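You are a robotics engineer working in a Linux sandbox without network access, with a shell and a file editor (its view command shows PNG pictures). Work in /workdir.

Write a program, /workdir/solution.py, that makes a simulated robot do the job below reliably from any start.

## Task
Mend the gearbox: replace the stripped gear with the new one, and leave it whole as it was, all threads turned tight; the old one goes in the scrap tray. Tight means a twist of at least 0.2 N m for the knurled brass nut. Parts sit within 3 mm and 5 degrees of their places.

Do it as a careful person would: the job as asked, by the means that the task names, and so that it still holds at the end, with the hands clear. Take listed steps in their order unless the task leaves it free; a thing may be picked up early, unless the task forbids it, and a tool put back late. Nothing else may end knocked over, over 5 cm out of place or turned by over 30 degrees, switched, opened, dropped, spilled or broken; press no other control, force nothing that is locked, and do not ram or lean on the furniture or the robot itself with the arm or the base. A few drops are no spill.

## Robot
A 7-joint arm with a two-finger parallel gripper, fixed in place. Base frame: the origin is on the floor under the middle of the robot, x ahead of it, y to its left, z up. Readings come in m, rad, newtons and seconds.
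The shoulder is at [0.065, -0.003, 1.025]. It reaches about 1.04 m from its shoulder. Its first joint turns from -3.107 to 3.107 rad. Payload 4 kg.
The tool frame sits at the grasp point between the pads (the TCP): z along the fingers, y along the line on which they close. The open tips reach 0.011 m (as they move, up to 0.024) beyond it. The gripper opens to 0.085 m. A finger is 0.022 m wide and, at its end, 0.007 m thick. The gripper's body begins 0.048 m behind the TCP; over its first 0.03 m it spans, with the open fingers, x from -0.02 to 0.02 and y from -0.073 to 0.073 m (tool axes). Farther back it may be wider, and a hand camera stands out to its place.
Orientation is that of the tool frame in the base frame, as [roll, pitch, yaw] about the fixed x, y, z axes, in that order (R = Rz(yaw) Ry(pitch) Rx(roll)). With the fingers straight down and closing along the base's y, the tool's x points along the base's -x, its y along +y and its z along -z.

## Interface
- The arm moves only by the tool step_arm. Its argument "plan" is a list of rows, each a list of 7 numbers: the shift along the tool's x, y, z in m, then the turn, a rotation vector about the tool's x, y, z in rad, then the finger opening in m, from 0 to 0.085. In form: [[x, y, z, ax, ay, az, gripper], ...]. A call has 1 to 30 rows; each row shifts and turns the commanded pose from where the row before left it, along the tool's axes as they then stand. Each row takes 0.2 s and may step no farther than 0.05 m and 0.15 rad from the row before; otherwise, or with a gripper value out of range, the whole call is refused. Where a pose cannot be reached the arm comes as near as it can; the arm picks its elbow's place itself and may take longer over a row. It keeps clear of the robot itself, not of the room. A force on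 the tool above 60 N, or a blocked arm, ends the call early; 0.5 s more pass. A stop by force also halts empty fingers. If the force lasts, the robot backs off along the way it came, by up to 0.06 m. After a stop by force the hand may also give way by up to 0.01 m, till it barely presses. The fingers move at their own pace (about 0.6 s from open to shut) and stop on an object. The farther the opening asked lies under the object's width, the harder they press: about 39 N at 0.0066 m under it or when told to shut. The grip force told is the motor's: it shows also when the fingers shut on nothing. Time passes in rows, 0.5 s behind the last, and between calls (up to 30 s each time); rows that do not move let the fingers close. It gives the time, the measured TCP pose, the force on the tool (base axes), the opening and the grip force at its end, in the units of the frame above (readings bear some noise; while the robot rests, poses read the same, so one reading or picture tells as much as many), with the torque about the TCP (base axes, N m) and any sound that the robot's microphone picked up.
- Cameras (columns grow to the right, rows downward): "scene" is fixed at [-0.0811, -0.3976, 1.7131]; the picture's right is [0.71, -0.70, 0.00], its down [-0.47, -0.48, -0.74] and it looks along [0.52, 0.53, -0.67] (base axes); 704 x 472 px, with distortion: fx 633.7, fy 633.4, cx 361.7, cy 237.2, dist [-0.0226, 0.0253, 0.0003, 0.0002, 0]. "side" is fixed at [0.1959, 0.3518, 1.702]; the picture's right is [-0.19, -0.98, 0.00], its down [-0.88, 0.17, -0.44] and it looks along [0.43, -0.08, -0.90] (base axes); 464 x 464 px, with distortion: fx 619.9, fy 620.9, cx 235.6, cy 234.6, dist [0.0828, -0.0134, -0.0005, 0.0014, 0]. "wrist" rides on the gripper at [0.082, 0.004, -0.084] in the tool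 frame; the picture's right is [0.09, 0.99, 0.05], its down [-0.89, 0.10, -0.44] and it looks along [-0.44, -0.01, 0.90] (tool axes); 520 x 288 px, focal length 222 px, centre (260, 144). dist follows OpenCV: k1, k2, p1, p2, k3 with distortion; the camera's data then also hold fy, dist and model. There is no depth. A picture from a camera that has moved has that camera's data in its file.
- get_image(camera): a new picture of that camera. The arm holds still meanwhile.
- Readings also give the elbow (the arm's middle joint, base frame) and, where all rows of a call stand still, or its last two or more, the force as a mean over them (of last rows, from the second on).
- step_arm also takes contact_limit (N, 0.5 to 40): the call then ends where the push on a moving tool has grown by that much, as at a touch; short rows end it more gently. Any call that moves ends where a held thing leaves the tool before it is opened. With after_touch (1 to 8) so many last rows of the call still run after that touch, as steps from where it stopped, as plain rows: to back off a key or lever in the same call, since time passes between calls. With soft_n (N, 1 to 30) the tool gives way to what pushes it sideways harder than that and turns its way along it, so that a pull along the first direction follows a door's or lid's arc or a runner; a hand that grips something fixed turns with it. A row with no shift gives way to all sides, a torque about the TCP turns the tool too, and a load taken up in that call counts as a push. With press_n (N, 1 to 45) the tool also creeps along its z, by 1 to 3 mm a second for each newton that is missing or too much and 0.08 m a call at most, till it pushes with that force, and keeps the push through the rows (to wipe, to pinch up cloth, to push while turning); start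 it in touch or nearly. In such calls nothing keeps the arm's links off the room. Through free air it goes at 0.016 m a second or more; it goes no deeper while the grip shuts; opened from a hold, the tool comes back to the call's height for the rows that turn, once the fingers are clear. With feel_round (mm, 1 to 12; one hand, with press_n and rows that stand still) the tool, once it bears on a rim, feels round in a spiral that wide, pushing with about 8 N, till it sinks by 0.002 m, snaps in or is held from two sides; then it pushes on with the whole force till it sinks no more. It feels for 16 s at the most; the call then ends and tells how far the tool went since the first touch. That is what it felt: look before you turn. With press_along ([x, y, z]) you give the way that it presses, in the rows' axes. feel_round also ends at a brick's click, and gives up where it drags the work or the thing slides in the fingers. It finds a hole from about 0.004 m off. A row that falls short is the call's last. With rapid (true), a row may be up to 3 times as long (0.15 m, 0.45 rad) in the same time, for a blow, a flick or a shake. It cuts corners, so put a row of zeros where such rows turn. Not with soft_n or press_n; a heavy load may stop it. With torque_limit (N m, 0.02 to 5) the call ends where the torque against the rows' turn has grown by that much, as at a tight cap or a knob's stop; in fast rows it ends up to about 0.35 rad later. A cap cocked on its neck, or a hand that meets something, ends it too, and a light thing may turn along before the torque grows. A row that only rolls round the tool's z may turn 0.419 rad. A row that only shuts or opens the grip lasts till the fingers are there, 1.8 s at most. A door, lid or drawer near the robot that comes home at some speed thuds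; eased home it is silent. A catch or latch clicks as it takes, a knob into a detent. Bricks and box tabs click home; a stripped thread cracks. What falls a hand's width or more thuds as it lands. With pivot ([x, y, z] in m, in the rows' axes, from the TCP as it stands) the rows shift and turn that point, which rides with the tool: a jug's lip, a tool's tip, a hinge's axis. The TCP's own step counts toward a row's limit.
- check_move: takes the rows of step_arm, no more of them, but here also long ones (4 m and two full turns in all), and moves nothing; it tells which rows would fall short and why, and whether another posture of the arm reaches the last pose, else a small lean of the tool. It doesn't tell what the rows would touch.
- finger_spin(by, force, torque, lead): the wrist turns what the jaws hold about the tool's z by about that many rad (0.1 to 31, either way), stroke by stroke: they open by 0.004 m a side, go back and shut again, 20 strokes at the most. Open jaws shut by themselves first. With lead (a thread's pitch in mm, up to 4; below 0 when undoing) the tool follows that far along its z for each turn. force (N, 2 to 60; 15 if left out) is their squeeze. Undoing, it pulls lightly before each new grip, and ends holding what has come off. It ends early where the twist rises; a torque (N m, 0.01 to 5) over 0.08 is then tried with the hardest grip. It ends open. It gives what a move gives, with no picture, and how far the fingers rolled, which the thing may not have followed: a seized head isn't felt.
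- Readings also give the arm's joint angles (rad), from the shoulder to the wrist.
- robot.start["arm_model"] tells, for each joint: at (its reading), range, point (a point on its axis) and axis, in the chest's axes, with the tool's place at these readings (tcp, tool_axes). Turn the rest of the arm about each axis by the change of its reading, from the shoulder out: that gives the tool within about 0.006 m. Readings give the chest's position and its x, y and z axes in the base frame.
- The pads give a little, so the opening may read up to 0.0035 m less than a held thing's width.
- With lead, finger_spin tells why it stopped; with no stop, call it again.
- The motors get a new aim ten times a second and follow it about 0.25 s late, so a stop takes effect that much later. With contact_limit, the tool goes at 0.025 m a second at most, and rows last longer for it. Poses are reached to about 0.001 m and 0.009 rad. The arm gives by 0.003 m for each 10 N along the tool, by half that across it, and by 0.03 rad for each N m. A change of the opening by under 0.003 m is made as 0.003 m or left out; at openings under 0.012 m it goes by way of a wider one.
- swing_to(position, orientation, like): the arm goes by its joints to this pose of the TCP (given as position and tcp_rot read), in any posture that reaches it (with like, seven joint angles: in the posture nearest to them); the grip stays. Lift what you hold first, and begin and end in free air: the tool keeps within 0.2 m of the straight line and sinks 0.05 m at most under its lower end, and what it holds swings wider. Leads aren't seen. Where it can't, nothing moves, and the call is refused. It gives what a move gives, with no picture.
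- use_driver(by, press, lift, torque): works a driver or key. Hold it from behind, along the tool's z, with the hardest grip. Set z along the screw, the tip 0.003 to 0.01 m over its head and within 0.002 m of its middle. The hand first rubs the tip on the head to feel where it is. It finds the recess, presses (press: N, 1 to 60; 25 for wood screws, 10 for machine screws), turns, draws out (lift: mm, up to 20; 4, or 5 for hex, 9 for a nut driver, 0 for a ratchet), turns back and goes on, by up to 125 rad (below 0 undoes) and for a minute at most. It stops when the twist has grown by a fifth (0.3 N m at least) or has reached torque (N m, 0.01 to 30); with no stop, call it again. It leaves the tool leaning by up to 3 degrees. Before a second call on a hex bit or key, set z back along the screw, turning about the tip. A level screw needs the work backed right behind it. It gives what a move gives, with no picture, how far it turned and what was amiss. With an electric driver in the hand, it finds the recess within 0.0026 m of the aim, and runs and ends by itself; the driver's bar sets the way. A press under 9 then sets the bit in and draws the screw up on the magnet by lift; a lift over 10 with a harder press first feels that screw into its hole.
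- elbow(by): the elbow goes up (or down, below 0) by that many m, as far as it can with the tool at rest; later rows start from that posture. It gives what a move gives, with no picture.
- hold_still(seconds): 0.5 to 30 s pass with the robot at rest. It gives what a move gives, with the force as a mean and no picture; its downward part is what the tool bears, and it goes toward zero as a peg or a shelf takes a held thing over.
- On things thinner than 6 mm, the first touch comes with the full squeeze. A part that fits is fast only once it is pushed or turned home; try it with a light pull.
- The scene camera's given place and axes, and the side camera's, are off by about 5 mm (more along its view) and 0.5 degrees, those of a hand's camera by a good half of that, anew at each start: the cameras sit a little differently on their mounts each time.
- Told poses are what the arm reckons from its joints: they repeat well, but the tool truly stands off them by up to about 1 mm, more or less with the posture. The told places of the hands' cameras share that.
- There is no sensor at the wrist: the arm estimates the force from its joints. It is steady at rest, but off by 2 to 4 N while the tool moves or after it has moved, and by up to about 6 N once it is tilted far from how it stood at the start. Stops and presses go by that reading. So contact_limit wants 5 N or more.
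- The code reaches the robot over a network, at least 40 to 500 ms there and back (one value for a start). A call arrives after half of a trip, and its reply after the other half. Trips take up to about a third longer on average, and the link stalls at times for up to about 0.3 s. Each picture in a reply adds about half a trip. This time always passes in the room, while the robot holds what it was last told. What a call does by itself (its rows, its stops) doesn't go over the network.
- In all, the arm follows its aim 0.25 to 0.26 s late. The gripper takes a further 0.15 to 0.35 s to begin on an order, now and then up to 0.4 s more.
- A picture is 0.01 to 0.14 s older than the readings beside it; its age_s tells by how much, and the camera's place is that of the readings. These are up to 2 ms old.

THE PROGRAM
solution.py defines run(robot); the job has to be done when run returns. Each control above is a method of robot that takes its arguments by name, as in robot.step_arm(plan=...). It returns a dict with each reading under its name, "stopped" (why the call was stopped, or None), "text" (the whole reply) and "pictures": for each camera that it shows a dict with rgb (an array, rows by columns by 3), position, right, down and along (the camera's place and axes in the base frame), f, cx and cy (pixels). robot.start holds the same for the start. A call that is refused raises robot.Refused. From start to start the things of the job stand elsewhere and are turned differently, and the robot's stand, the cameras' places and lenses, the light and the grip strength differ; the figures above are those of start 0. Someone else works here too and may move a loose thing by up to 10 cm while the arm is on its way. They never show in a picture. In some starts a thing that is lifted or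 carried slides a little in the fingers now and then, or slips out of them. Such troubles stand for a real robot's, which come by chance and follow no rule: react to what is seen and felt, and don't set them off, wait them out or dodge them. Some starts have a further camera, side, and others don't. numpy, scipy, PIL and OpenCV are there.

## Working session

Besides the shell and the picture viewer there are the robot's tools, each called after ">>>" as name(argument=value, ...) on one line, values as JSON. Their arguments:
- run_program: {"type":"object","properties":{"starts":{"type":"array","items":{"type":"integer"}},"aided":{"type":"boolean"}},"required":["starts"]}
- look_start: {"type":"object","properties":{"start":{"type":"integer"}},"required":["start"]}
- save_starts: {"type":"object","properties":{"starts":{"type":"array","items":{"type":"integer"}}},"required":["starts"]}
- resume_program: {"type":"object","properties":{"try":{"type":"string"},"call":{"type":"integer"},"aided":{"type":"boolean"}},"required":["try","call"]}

Start 0 reads:
time_s: 0.0
position: [0.257, 0.3811, 1.0705]
tcp_rot: [-3.141, 0.0, -3.141]
wrist_force: [0.0, 0.2, -0.1]
moment: [0.0, -0.04, -0.01]
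gripper_width: 0.0851
grip_force: 0.1
joint angles: [1.054, 0.286, -0.051, 1.438, 0.014, 1.415, 2.037]
elbow: [0.1233, 0.1011, 1.4281]
chest position: [-0.0, -0.0001, 1.0248]
chest axes: [[1.0, 0.0, 0.0], [0.0, 1.0, 0.0], [0.0, 0.0, 1.0]]
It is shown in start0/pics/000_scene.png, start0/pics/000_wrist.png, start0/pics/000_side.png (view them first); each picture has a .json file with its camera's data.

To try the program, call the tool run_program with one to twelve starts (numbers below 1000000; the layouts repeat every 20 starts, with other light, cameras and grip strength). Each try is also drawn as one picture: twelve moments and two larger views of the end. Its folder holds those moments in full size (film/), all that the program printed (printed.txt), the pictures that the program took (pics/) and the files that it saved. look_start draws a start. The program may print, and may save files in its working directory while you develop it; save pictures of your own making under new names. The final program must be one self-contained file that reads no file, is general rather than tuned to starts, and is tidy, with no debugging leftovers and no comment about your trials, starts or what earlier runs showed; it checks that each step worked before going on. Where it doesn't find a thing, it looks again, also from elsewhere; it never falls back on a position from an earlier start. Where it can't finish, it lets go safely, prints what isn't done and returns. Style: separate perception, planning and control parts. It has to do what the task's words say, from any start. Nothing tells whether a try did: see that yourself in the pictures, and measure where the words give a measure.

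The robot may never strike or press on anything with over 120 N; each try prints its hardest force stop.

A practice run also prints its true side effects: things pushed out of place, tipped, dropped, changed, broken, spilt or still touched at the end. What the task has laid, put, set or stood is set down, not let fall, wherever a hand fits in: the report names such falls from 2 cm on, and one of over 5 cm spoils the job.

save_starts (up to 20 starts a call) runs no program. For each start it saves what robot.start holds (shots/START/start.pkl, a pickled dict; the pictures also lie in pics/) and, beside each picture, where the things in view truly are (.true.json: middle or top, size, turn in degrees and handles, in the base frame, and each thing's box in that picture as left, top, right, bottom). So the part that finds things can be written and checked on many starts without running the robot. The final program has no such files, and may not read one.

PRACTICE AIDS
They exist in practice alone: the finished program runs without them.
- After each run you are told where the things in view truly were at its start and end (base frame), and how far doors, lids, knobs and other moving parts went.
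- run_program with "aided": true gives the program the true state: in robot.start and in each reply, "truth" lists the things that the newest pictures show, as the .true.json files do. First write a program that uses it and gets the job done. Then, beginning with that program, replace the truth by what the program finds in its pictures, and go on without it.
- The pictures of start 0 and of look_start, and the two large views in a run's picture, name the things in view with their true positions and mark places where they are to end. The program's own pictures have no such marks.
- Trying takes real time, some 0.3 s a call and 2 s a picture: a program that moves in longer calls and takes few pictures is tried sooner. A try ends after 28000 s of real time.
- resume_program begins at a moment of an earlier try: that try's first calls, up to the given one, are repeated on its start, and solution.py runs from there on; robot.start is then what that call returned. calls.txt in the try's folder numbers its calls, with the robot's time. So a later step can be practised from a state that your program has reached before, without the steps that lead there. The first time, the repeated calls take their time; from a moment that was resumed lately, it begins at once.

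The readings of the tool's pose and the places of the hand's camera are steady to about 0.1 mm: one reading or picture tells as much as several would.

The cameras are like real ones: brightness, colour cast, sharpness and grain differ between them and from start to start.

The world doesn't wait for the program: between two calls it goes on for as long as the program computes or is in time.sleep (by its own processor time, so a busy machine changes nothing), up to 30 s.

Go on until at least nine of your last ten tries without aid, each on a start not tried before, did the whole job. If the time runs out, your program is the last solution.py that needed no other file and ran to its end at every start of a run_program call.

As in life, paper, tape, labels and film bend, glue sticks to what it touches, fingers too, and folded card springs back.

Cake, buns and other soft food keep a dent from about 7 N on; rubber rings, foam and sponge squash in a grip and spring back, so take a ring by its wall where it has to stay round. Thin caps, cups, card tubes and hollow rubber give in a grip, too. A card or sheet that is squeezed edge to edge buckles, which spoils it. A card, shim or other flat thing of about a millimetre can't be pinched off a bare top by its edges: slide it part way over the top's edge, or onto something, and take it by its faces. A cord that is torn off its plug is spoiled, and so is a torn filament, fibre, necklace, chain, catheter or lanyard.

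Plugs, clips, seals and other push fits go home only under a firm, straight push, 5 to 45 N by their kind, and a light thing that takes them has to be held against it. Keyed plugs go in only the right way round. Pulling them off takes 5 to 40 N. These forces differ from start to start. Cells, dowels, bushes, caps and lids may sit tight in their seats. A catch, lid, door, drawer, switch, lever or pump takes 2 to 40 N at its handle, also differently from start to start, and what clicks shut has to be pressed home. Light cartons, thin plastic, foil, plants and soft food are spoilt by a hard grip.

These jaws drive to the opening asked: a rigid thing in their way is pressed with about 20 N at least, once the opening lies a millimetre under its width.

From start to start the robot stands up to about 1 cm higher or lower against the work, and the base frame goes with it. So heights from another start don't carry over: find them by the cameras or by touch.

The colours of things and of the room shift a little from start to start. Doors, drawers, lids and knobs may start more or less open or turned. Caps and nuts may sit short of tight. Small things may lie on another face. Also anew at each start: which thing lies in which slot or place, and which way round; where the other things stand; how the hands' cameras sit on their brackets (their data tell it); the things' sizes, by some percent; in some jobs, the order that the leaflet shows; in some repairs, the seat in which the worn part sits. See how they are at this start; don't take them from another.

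```bash
cd /workdir && ls -laR . | head -50 && cat start0/pics/*.json; nproc; free -g; python3 -c "import cv2, scipy, numpy; print(cv2.__version__, scipy.__version__, numpy.__version__)"; pip list 2>/dev/null
```

```text
.:
total 16
drwxr-xr-x  4 agent agent 4096 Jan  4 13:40 .
drwxr-xr-x 22 root  root  4096 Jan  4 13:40 ..
drwxr-xr-x  2 agent agent 4096 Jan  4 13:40 pics
drwxr-xr-x  3 agent agent 4096 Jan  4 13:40 start0

./pics:
total 8
drwxr-xr-x 2 agent agent 4096 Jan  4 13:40 .
drwxr-xr-x 4 agent agent 4096 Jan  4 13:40 ..

./start0:
total 12
drwxr-xr-x 3 agent agent 4096 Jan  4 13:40 .
drwxr-xr-x 4 agent agent 4096 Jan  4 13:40 ..
drwxr-xr-x 2 agent agent 4096 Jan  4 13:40 pics

./start0/pics:
total 984
drwxr-xr-x 2 agent agent   4096 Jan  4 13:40 .
drwxr-xr-x 3 agent agent   4096 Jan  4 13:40 ..
-rw-r--r-- 1 agent agent    277 Jan  1  1970 000_scene.json
-rw-r--r-- 1 agent agent 467698 Jan  1  1970 000_scene.png
-rw-r--r-- 1 agent agent    276 Jan  1  1970 000_side.json
-rw-r--r-- 1 agent agent 299173 Jan  1  1970 000_side.png
-rw-r--r-- 1 agent agent    199 Jan  1  1970 000_wrist.json
-rw-r--r-- 1 agent agent 212242 Jan  1  1970 000_wrist.png
{"position": [-0.0811, -0.3976, 1.7131], "right": [0.7117, -0.7025, 0.0], "down": [-0.4716, -0.4779, -0.7411], "along": [0.5206, 0.5274, -0.6714], "f": 633.7, "cx": 361.7, "cy": 237.2, "fy": 633.4, "dist": [-0.0226, 0.0253, 0.0003, 0.0002, 0], "model": "radial", "age_s": 0.04}{"position": [0.1959, 0.3518, 1.702], "right": [-0.1876, -0.9822, 0.0], "down": [-0.8841, 0.1689, -0.4358], "along": [0.428, -0.0818, -0.9001], "f": 619.9, "cx": 235.6, "cy": 234.6, "fy": 620.9, "dist": [0.0828, -0.0134, -0.0005, 0.0014, 0], "model": "radial", "age_s": 0.035}{"position": [0.1751, 0.3848, 1.1547], "right": [-0.0867, 0.995, -0.0517], "down":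 [0.8935, 0.1005, 0.4376], "along": [0.4406, -0.0082, -0.8976], "f": 222.5, "cx": 260.0, "cy": 144.0, "age_s": 0.047}2
               total        used        free      shared  buff/cache   available
Mem:               3           0           3           0           0           3
Swap:              0           0           0
4.12.0 1.16.1 2.3.5
```

View /workdir/start0/pics/000_scene.png

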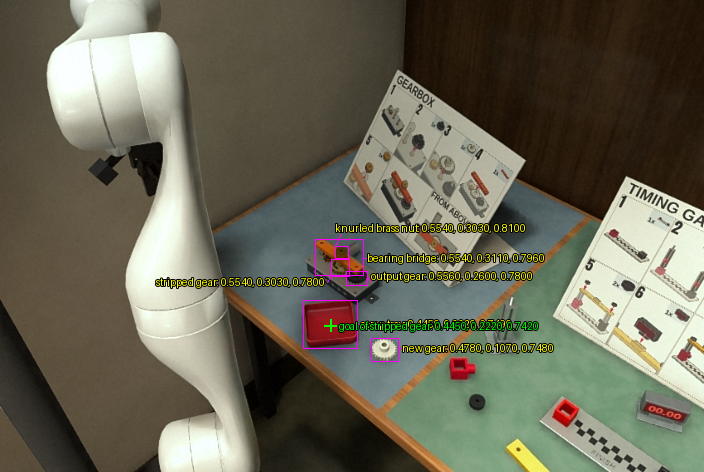

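View /workdir/start0/pics/000_wrist.png

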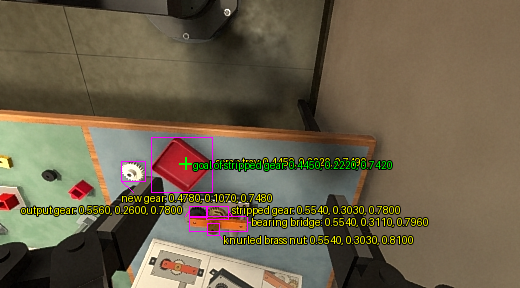

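View /workdir/start0/pics/000_side.png

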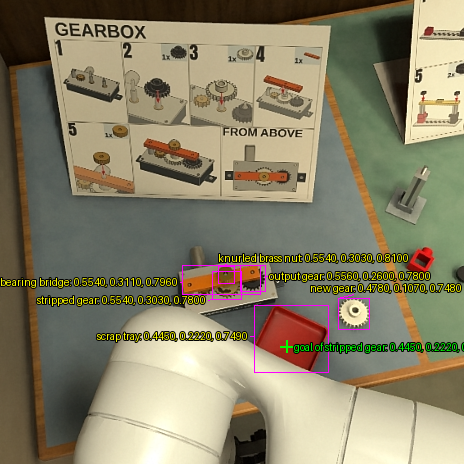

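>>> save_starts(starts=[0,1,2,3,4,5,6,7,8,9])

```text
shots/0: start.pkl, pics/000_scene.true.json, pics/000_wrist.true.json, pics/000_side.true.json
shots/1: start.pkl, pics/000_scene.true.json, pics/000_wrist.true.json, pics/000_side.true.json
shots/2: start.pkl, pics/000_scene.true.json, pics/000_wrist.true.json, pics/000_side.true.json
shots/3: start.pkl, pics/000_scene.true.json, pics/000_wrist.true.json, pics/000_side.true.json
shots/4: start.pkl, pics/000_scene.true.json, pics/000_wrist.true.json, pics/000_side.true.json
shots/5: start.pkl, pics/000_scene.true.json, pics/000_wrist.true.json, pics/000_side.true.json
shots/6: start.pkl, pics/000_scene.true.json, pics/000_wrist.true.json, pics/000_side.true.json
shots/7: start.pkl, pics/000_scene.true.json, pics/000_wrist.true.json, pics/000_side.true.json
shots/8: start.pkl, pics/000_scene.true.json, pics/000_wrist.true.json, pics/000_side.true.json
shots/9: start.pkl, pics/000_scene.true.json, pics/000_wrist.true.json, pics/000_side.true.json
```

```bash
cd /workdir && ls -R shots/0; cat shots/0/pics/000_scene.true.json; echo; cat shots/0/pics/000_wrist.true.json; python3 -c "
import pickle
s=pickle.load(open('shots/0/start.pkl','rb'))
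for k,v in s.items():
    if k!='pictures': print(k,v)
for k,v in s['pictures'].items():
    print(k,{a:(b.shape if a=='rgb' else b) for a,b in v.items()})
"
```

```text
shots/0:
pics
start.pkl

shots/0/pics:
000_scene.json
000_scene.png
000_scene.true.json
000_side.json
000_side.png
000_side.true.json
000_wrist.json
000_wrist.png
000_wrist.true.json
{"time_s": 0.0, "things": [{"name": "output gear", "centre": [0.556, 0.26, 0.78], "size": [0.042, 0.042, 0.02], "yaw": -88.0, "tilt": 0, "foot_top_z": [0.77, 0.79], "box": [346, 271, 367, 285]}, {"name": "new gear", "centre": [0.478, 0.107, 0.748], "size": [0.049, 0.049, 0.02], "yaw": 82.0, "tilt": 0, "foot_top_z": [0.738, 0.759], "box": [371, 338, 398, 361]}, {"name": "bearing bridge", "centre": [0.554, 0.311, 0.796], "size": [0.122, 0.021, 0.01], "yaw": -88.0, "tilt": 0, "foot_top_z": [0.791, 0.801], "box": [315, 239, 363, 275]}, {"name": "knurled brass nut", "centre": [0.554, 0.303, 0.81], "size": [0.025, 0.025, 0.014], "yaw": 148.0, "tilt": 0, "foot_top_z": [0.803, 0.817], "box": [335, 246, 348, 258]}, {"name": "stripped gear", "centre": [0.554, 0.303, 0.78], "size": [0.049, 0.049, 0.02], "yaw": -88.0, "tilt": 0, "foot_top_z": [0.77, 0.79], "box": [331, 259, 349, 276]}, {"name": "scrap tray", "top": [0.445, 0.222, 0.742], "size": [0.089, 0.089], "yaw": 143.0}, {"name": "scrap tray", "centre": [0.445, 0.222, 0.749], "size": [0.096, 0.096, 0.022], "yaw": 143.0, "tilt": 0, "foot_top_z": [0.738, 0.76], "box": [303, 300, 357, 348]}]}
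{"time_s": 0.0, "things": [{"name": "output gear", "centre": [0.556, 0.26, 0.78], "size": [0.042, 0.042, 0.02], "yaw": -88.0, "tilt": 0, "foot_top_z": [0.77, 0.79], "box": [189, 206, 207, 217]}, {"name": "new gear", "centre": [0.478, 0.107, 0.748], "size": [0.049, 0.049, 0.02], "yaw": 82.0, "tilt": 0, "foot_top_z": [0.738, 0.759], "box": [121, 161, 145, 181]}, {"name": "bearing bridge", "centre": [0.554, 0.311, 0.796], "size": [0.122, 0.021, 0.01], "yaw": -88.0, "tilt": 0, "foot_top_z": [0.791, 0.801], "box": [189, 216, 247, 231]}, {"name": "knurled brass nut", "centre": [0.554, 0.303, 0.81], "size": [0.025, 0.025, 0.014], "yaw": 148.0, "tilt": 0, "foot_top_z": [0.803, 0.817], "box": [207, 223, 219, 235]}, {"name": "stripped gear", "centre": [0.554, 0.303, 0.78], "size": [0.049, 0.049, 0.02], "yaw": -88.0, "tilt": 0, "foot_top_z": [0.77, 0.79], "box": [206, 206, 228, 219]}, {"name": "scrap tray", "top": [0.445, 0.222, 0.742], "size": [0.089, 0.089], "yaw": 143.0}, {"name": "scrap tray", "centre": [0.445, 0.222, 0.749], "size": [0.096, 0.096, 0.022], "yaw": 143.0, "tilt": 0, "foot_top_z": [0.738, 0.76], "box": [151, 137, 212, 192]}]}stopped None
text time_s: 0.0
position: [0.257, 0.3811, 1.0705]
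tcp_rot: [-3.141, 0.0, -3.141]
wrist_force: [0.0, 0.2, -0.1]
moment: [0.0, -0.04, -0.01]
gripper_width: 0.0851
grip_force: 0.1
joint angles: [1.054, 0.286, -0.051, 1.438, 0.014, 1.415, 2.037]
elbow: [0.1233, 0.1011, 1.4281]
chest position: [-0.0, -0.0001, 1.0248]
chest axes: [[1.0, 0.0, 0.0], [0.0, 1.0, 0.0], [0.0, 0.0, 1.0]]
time_s 0.0
position [0.257, 0.3811, 1.0705]
tcp_rot [-3.141, 0.0, -3.141]
wrist_force [0.0, 0.2, -0.1]
moment [0.0, -0.04, -0.01]
gripper_width 0.0851
grip_force 0.1
joint angles [1.054, 0.286, -0.051, 1.438, 0.014, 1.415, 2.037]
elbow [0.1233, 0.1011, 1.4281]
chest position [-0.0, -0.0001, 1.0248]
chest axes [[1.0, 0.0, 0.0], [0.0, 1.0, 0.0], [0.0, 0.0, 1.0]]
arm_model {'at': [1.05453, 0.28711, -0.05044, 1.43867, 0.01466, 1.41599, 2.0368], 'range': [[-3.05433, 3.05433], [-2.19911, 2.19911], [-3.05433, 3.05433], [0.03491, 2.53073], [-3.05433, 3.05433], [-2.04204, 2.04204], [-3.05433, 3.05433]], 'point': [[0.06, 0.0, -0.1284], [0.0647, -0.0027, 0.0], [0.0996, 0.046, 0.2018], [0.1233, 0.1007, 0.4036], [0.2101, 0.2876, 0.3716], [0.2569, 0.3812, 0.3553], [0.2568, 0.3813, 0.1879]], 'axis': [[0.0, 0.0, 1.0], [-0.8697, 0.4936, 0.0], [-0.1398, -0.2462, -0.9591], [-0.8925, 0.4509, 0.0143], [-0.4436, -0.8829, 0.1539], [-0.8936, 0.4489, -0.0002], [-0.0003, -0.0001, 1.0]], 'slides': [False, False, False, False, False, False, False], 'tcp': [0.2569, 0.3813, 0.0458], 'tool_axes': [[-1.0, -0.0005, -0.0003], [-0.0005, 1.0, 0.0001], [0.0003, 0.0001, -1.0]]}
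scene {'position': array([-0.0811, -0.3976,  1.7131]), 'right': array([ 0.7117, -0.7025,  0.    ]), 'down': array([-0.4716, -0.4779, -0.7411]), 'along': array([ 0.5206,  0.5274, -0.6714]), 'f': 633.7, 'cx': 361.7, 'cy': 237.2, 'fy': 633.4, 'dist': array([-0.0226,  0.0253,  0.0003,  0.0002,  0.    ]), 'model': 'radial', 'age_s': 0.04, 'rgb': (472, 704, 3)}
wrist {'position': array([0.1751, 0.3848, 1.1547]), 'right': array([-0.0867,  0.995 , -0.0517]), 'down': array([0.8935, 0.1005, 0.4376]), 'along': array([ 0.4406, -0.0082, -0.8976]), 'f': 222.5, 'cx': 260.0, 'cy': 144.0, 'age_s': 0.047, 'rgb': (288, 520, 3)}
side {'position': array([0.1959, 0.3518, 1.702 ]), 'right': array([-0.1876, -0.9822,  0.    ]), 'down': array([-0.8841,  0.1689, -0.4358]), 'along': array([ 0.428 , -0.0818, -0.9001]), 'f': 619.9, 'cx': 235.6, 'cy': 234.6, 'fy': 620.9, 'dist': array([ 0.0828, -0.0134, -0.0005,  0.0014,  0.    ]), 'model': 'radial', 'age_s': 0.035, 'rgb': (464, 464, 3)}
```

```bash
cd /workdir && mkdir -p dev view && cat > dev/mont.py <<'E'
import sys, cv2, numpy as np
def mont(ims, cols, out, scale=1):
    ims=[cv2.imread(i) if isinstance(i,str) else i for i in ims]
    ims=[cv2.resize(i,None,fx=scale,fy=scale,interpolation=cv2.INTER_CUBIC if scale>1 else cv2.INTER_AREA) for i in ims]
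    h=max(i.shape[0] for i in ims); w=max(i.shape[1] for i in ims)
    rows=(len(ims)+cols-1)//cols
    M=np.zeros((rows*h,cols*w,3),np.uint8)
    for k,i in enumerate(ims):
        r,c=divmod(k,cols); M[r*h:r*h+i.shape[0],c*w:c*w+i.shape[1]]=i
    cv2.imwrite(out,M)
if __name__=='__main__':
    mont(sys.argv[4:],int(sys.argv[2]),sys.argv[1],float(sys.argv[3]))
E
python3 dev/mont.py view/a.png 3 0.9 shots/[0-8]/pics/000_scene.png
python3 dev/mont.py view/b.png 3 1.2 shots/[0-8]/pics/000_wrist.png
python3 -c "
import cv2
i=cv2.imread('shots/0/pics/000_side.png')
cv2.imwrite('view/c.png',cv2.resize(i[0:400,30:400],None,fx=4,fy=4,interpolation=cv2.INTER_CUBIC))
"
python3 - <<'E'
import json,glob,pickle
for s in range(10):
    st=pickle.load(open(f'shots/{s}/start.pkl','rb'))
    print(s, st['position'], st['tcp_rot'], list(st['pictures']), st['chest position'], st['joint angles'])
    seen={}
    for f in glob.glob(f'shots/{s}/pics/*.true.json'):
        for t in json.load(open(f))['things']:
            if 'centre' in t: seen[t['name']]=t
    for n,t in sorted(seen.items()): print('   ',n,t['centre'],t['size'],t['yaw'],t['tilt'],t['foot_top_z'])
E
```

```text
0 [0.257, 0.3811, 1.0705] [-3.141, 0.0, -3.141] ['scene', 'wrist', 'side'] [-0.0, -0.0001, 1.0248] [1.054, 0.286, -0.051, 1.438, 0.014, 1.415, 2.037]
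    bearing bridge [0.554, 0.311, 0.796] [0.122, 0.021, 0.01] -88.0 0 [0.791, 0.801]
    knurled brass nut [0.554, 0.303, 0.81] [0.025, 0.025, 0.014] 148.0 0 [0.803, 0.817]
    new gear [0.478, 0.107, 0.748] [0.049, 0.049, 0.02] 82.0 0 [0.738, 0.759]
    output gear [0.556, 0.26, 0.78] [0.042, 0.042, 0.02] -88.0 0 [0.77, 0.79]
    scrap tray [0.445, 0.222, 0.749] [0.096, 0.096, 0.022] 143.0 0 [0.738, 0.76]
    stripped gear [0.554, 0.303, 0.78] [0.049, 0.049, 0.02] -88.0 0 [0.77, 0.79]
1 [0.3435, 0.3052, 1.0537] [3.14, 0.0, -3.141] ['scene', 'wrist', 'side'] [0.0001, -0.0, 1.0249] [0.813, 0.264, -0.003, 1.524, 0.0, 1.353, 2.323]
    bearing bridge [0.636, 0.27, 0.793] [0.126, 0.022, 0.01] -93.0 0 [0.788, 0.798]
    knurled brass nut [0.635, 0.263, 0.806] [0.026, 0.026, 0.015] -93.0 0 [0.798, 0.813]
    new gear [0.628, 0.127, 0.744] [0.051, 0.051, 0.021] -61.0 0 [0.734, 0.755]
    output gear [0.633, 0.218, 0.777] [0.043, 0.043, 0.021] -93.0 0 [0.767, 0.787]
    stripped gear [0.635, 0.263, 0.777] [0.051, 0.051, 0.021] -93.0 0 [0.767, 0.787]
2 [0.4803, 0.2543, 1.0753] [-3.141, 0.002, -3.141] ['scene', 'wrist', 'side'] [-0.0, 0.0001, 1.0248] [0.314, 0.466, -0.394, 1.194, 0.175, 1.513, 2.463]
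    bearing bridge [0.52, 0.237, 0.803] [0.124, 0.022, 0.01] -85.0 0 [0.798, 0.808]
    knurled brass nut [0.521, 0.229, 0.815] [0.026, 0.026, 0.015] -85.0 0 [0.808, 0.822]
    new gear [0.47, 0.064, 0.754] [0.05, 0.05, 0.021] 40.0 0 [0.744, 0.764]
    output gear [0.525, 0.186, 0.787] [0.043, 0.043, 0.021] -85.0 0 [0.776, 0.797]
    scrap tray [0.645, 0.102, 0.755] [0.096, 0.096, 0.022] -113.0 0 [0.744, 0.766]
    stripped gear [0.521, 0.229, 0.787] [0.05, 0.05, 0.021] -85.0 0 [0.776, 0.797]
3 [0.3896, 0.2769, 1.1172] [-3.141, 0.0, 3.141] ['scene', 'wrist', 'side'] [0.0001, -0.0, 1.025] [0.667, 0.281, -0.04, 1.299, 0.012, 1.564, 2.435]
    bearing bridge [0.618, 0.385, 0.798] [0.121, 0.021, 0.01] -85.0 0 [0.793, 0.803]
    knurled brass nut [0.618, 0.378, 0.811] [0.025, 0.025, 0.014] 26.0 0 [0.804, 0.818]
    new gear [0.664, 0.195, 0.751] [0.049, 0.049, 0.02] 97.0 0 [0.741, 0.761]
    output gear [0.622, 0.335, 0.782] [0.041, 0.041, 0.02] -85.0 0 [0.772, 0.792]
    scrap tray [0.534, 0.348, 0.751] [0.1, 0.1, 0.021] -84.0 0 [0.741, 0.761]
    stripped gear [0.618, 0.378, 0.782] [0.049, 0.049, 0.02] -85.0 0 [0.772, 0.792]
4 [0.4605, -0.049, 1.047] [3.141, 0.002, -3.14] ['scene', 'wrist', 'side'] [-0.0001, 0.0001, 1.0247] [-2.416, -0.728, -1.461, 1.559, -0.726, 1.653, -2.222]
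    bearing bridge [0.646, 0.334, 0.791] [0.117, 0.02, 0.009] -87.0 0 [0.787, 0.796]
    crossbar [0.534, -0.307, 0.746] [0.216, 0.028, 0.02] -93.0 0 [0.736, 0.756]
    gate foot [0.702, -0.257, 0.754] [0.228, 0.074, 0.036] -107.0 0 [0.736, 0.771]
    knurled brass nut [0.646, 0.327, 0.803] [0.024, 0.024, 0.014] 18.0 0 [0.796, 0.81]
    knurled nut [0.51, -0.068, 0.743] [0.028, 0.028, 0.015] -120.0 0 [0.736, 0.751]
    new gear [0.565, 0.056, 0.746] [0.047, 0.047, 0.019] 67.0 0 [0.736, 0.755]
    output gear [0.648, 0.286, 0.776] [0.04, 0.04, 0.019] -87.0 0 [0.766, 0.786]
    pillar stand [0.729, -0.082, 0.746] [0.056, 0.056, 0.02] -124.0 0 [0.736, 0.756]
    red lamp [0.632, -0.096, 0.749] [0.044, 0.03, 0.025] -80.0 0 [0.736, 0.761]
    scrap tray [0.66, 0.162, 0.747] [0.095, 0.095, 0.022] 168.0 0 [0.736, 0.758]
    square pillar [0.729, -0.082, 0.803] [0.02, 0.02, 0.126] -124.0 0 [0.74, 0.866]
    stripped gear [0.646, 0.327, 0.776] [0.047, 0.047, 0.019] -87.0 0 [0.766, 0.786]
5 [0.5363, -0.0867, 1.0286] [-3.142, 0.0, 3.141] ['scene', 'wrist', 'side'] [-0.0, 0.0, 1.0247] [0.257, 0.487, 0.717, 1.374, -0.318, 1.396, -2.684]
    bearing bridge [0.688, 0.129, 0.792] [0.119, 0.021, 0.009] -93.0 0 [0.787, 0.797]
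    crossbar [0.529, -0.422, 0.746] [0.233, 0.03, 0.021] -79.0 0 [0.736, 0.757]
    knurled brass nut [0.688, 0.122, 0.804] [0.024, 0.024, 0.014] -93.0 0 [0.797, 0.811]
    knurled nut [0.517, -0.229, 0.743] [0.028, 0.028, 0.015] -108.0 0 [0.736, 0.751]
    new gear [0.568, 0.038, 0.746] [0.048, 0.048, 0.02] 123.0 0 [0.736, 0.755]
    output gear [0.685, 0.081, 0.777] [0.041, 0.041, 0.02] -93.0 0 [0.767, 0.786]
    pillar stand [0.768, -0.249, 0.746] [0.056, 0.056, 0.02] -37.0 0 [0.736, 0.756]
    red lamp [0.58, -0.24, 0.747] [0.045, 0.031, 0.023] -110.0 0 [0.736, 0.759]
    scrap tray [0.749, -0.04, 0.747] [0.097, 0.097, 0.022] 39.0 0 [0.736, 0.757]
    square pillar [0.768, -0.249, 0.803] [0.02, 0.02, 0.126] -37.0 0 [0.74, 0.866]
    stripped gear [0.688, 0.122, 0.777] [0.048, 0.048, 0.02] -93.0 0 [0.767, 0.786]
6 [0.4601, -0.0027, 1.0475] [3.14, 0.0, -3.141] ['scene', 'wrist', 'side'] [0.0001, -0.0001, 1.0248] [2.234, -0.855, 1.33, 1.62, 0.834, 1.719, 2.283]
    bearing bridge [0.675, 0.213, 0.794] [0.122, 0.021, 0.01] -90.0 0 [0.789, 0.798]
    knurled brass nut [0.675, 0.205, 0.806] [0.025, 0.025, 0.014] -178.0 0 [0.799, 0.813]
    knurled nut [0.571, -0.135, 0.743] [0.028, 0.028, 0.015] -75.0 0 [0.736, 0.751]
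    new gear [0.793, 0.134, 0.746] [0.049, 0.049, 0.02] 161.0 0 [0.736, 0.756]
    output gear [0.675, 0.163, 0.778] [0.042, 0.042, 0.02] -90.0 0 [0.768, 0.788]
    red lamp [0.639, -0.12, 0.749] [0.048, 0.033, 0.025] -40.0 0 [0.736, 0.761]
    scrap tray [0.704, 0.0, 0.746] [0.093, 0.093, 0.021] -59.0 0 [0.736, 0.757]
    stripped gear [0.675, 0.205, 0.778] [0.049, 0.049, 0.02] -90.0 0 [0.768, 0.788]
7 [0.2164, 0.4123, 1.0176] [3.141, 0.0, -3.142] ['scene', 'wrist', 'side'] [0.0, -0.0001, 1.0247] [1.19, 0.344, -0.021, 1.531, 0.007, 1.267, 1.93]
    bearing bridge [0.542, 0.325, 0.803] [0.121, 0.021, 0.01] -86.0 0 [0.798, 0.808]
    knurled brass nut [0.542, 0.317, 0.815] [0.025, 0.025, 0.014] -86.0 0 [0.808, 0.822]
    new gear [0.464, 0.086, 0.756] [0.049, 0.049, 0.02] 159.0 0 [0.746, 0.766]
    output gear [0.545, 0.275, 0.787] [0.042, 0.042, 0.02] -86.0 0 [0.777, 0.798]
    stripped gear [0.542, 0.317, 0.787] [0.049, 0.049, 0.02] -86.0 0 [0.777, 0.798]
8 [0.2682, 0.3732, 1.0846] [-3.14, -0.002, 3.138] ['scene', 'wrist', 'side'] [-0.0001, 0.0, 1.0248] [1.033, 0.279, -0.033, 1.403, 0.009, 1.461, 2.072]
    bearing bridge [0.675, 0.217, 0.803] [0.119, 0.021, 0.009] -92.0 0 [0.799, 0.808]
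    knurled brass nut [0.674, 0.209, 0.815] [0.025, 0.025, 0.014] -92.0 0 [0.808, 0.822]
    new gear [0.602, -0.045, 0.757] [0.048, 0.048, 0.02] 176.0 0 [0.747, 0.767]
    output gear [0.673, 0.167, 0.788] [0.041, 0.041, 0.02] -92.0 0 [0.778, 0.798]
    stripped gear [0.674, 0.209, 0.788] [0.048, 0.048, 0.02] -92.0 0 [0.778, 0.798]
9 [0.4491, 0.0986, 1.045] [-3.141, 0.0, -3.14] ['scene', 'wrist', 'side'] [0.0, -0.0001, 1.0249] [-0.513, 0.435, -1.122, 1.569, 0.396, 1.389, 2.498]
    bearing bridge [0.586, 0.186, 0.8] [0.123, 0.021, 0.01] -95.0 0 [0.795, 0.805]
    knurled brass nut [0.585, 0.179, 0.813] [0.025, 0.025, 0.015] -94.0 0 [0.806, 0.821]
    knurled nut [0.466, -0.233, 0.749] [0.028, 0.028, 0.015] -70.0 0 [0.742, 0.757]
    new gear [0.516, 0.103, 0.752] [0.05, 0.05, 0.02] 109.0 0 [0.742, 0.762]
    output gear [0.581, 0.136, 0.784] [0.042, 0.042, 0.02] -95.0 0 [0.774, 0.794]
    pillar stand [0.644, -0.158, 0.752] [0.056, 0.056, 0.02] -120.0 0 [0.742, 0.762]
    red lamp [0.514, -0.158, 0.753] [0.048, 0.033, 0.023] -141.0 0 [0.742, 0.765]
    scrap tray [0.712, -0.067, 0.753] [0.099, 0.099, 0.022] -106.0 0 [0.742, 0.764]
    square pillar [0.644, -0.158, 0.809] [0.02, 0.02, 0.126] -120.0 0 [0.746, 0.872]
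    stripped gear [0.585, 0.179, 0.784] [0.05, 0.05, 0.02] -95.0 0 [0.774, 0.794]
```

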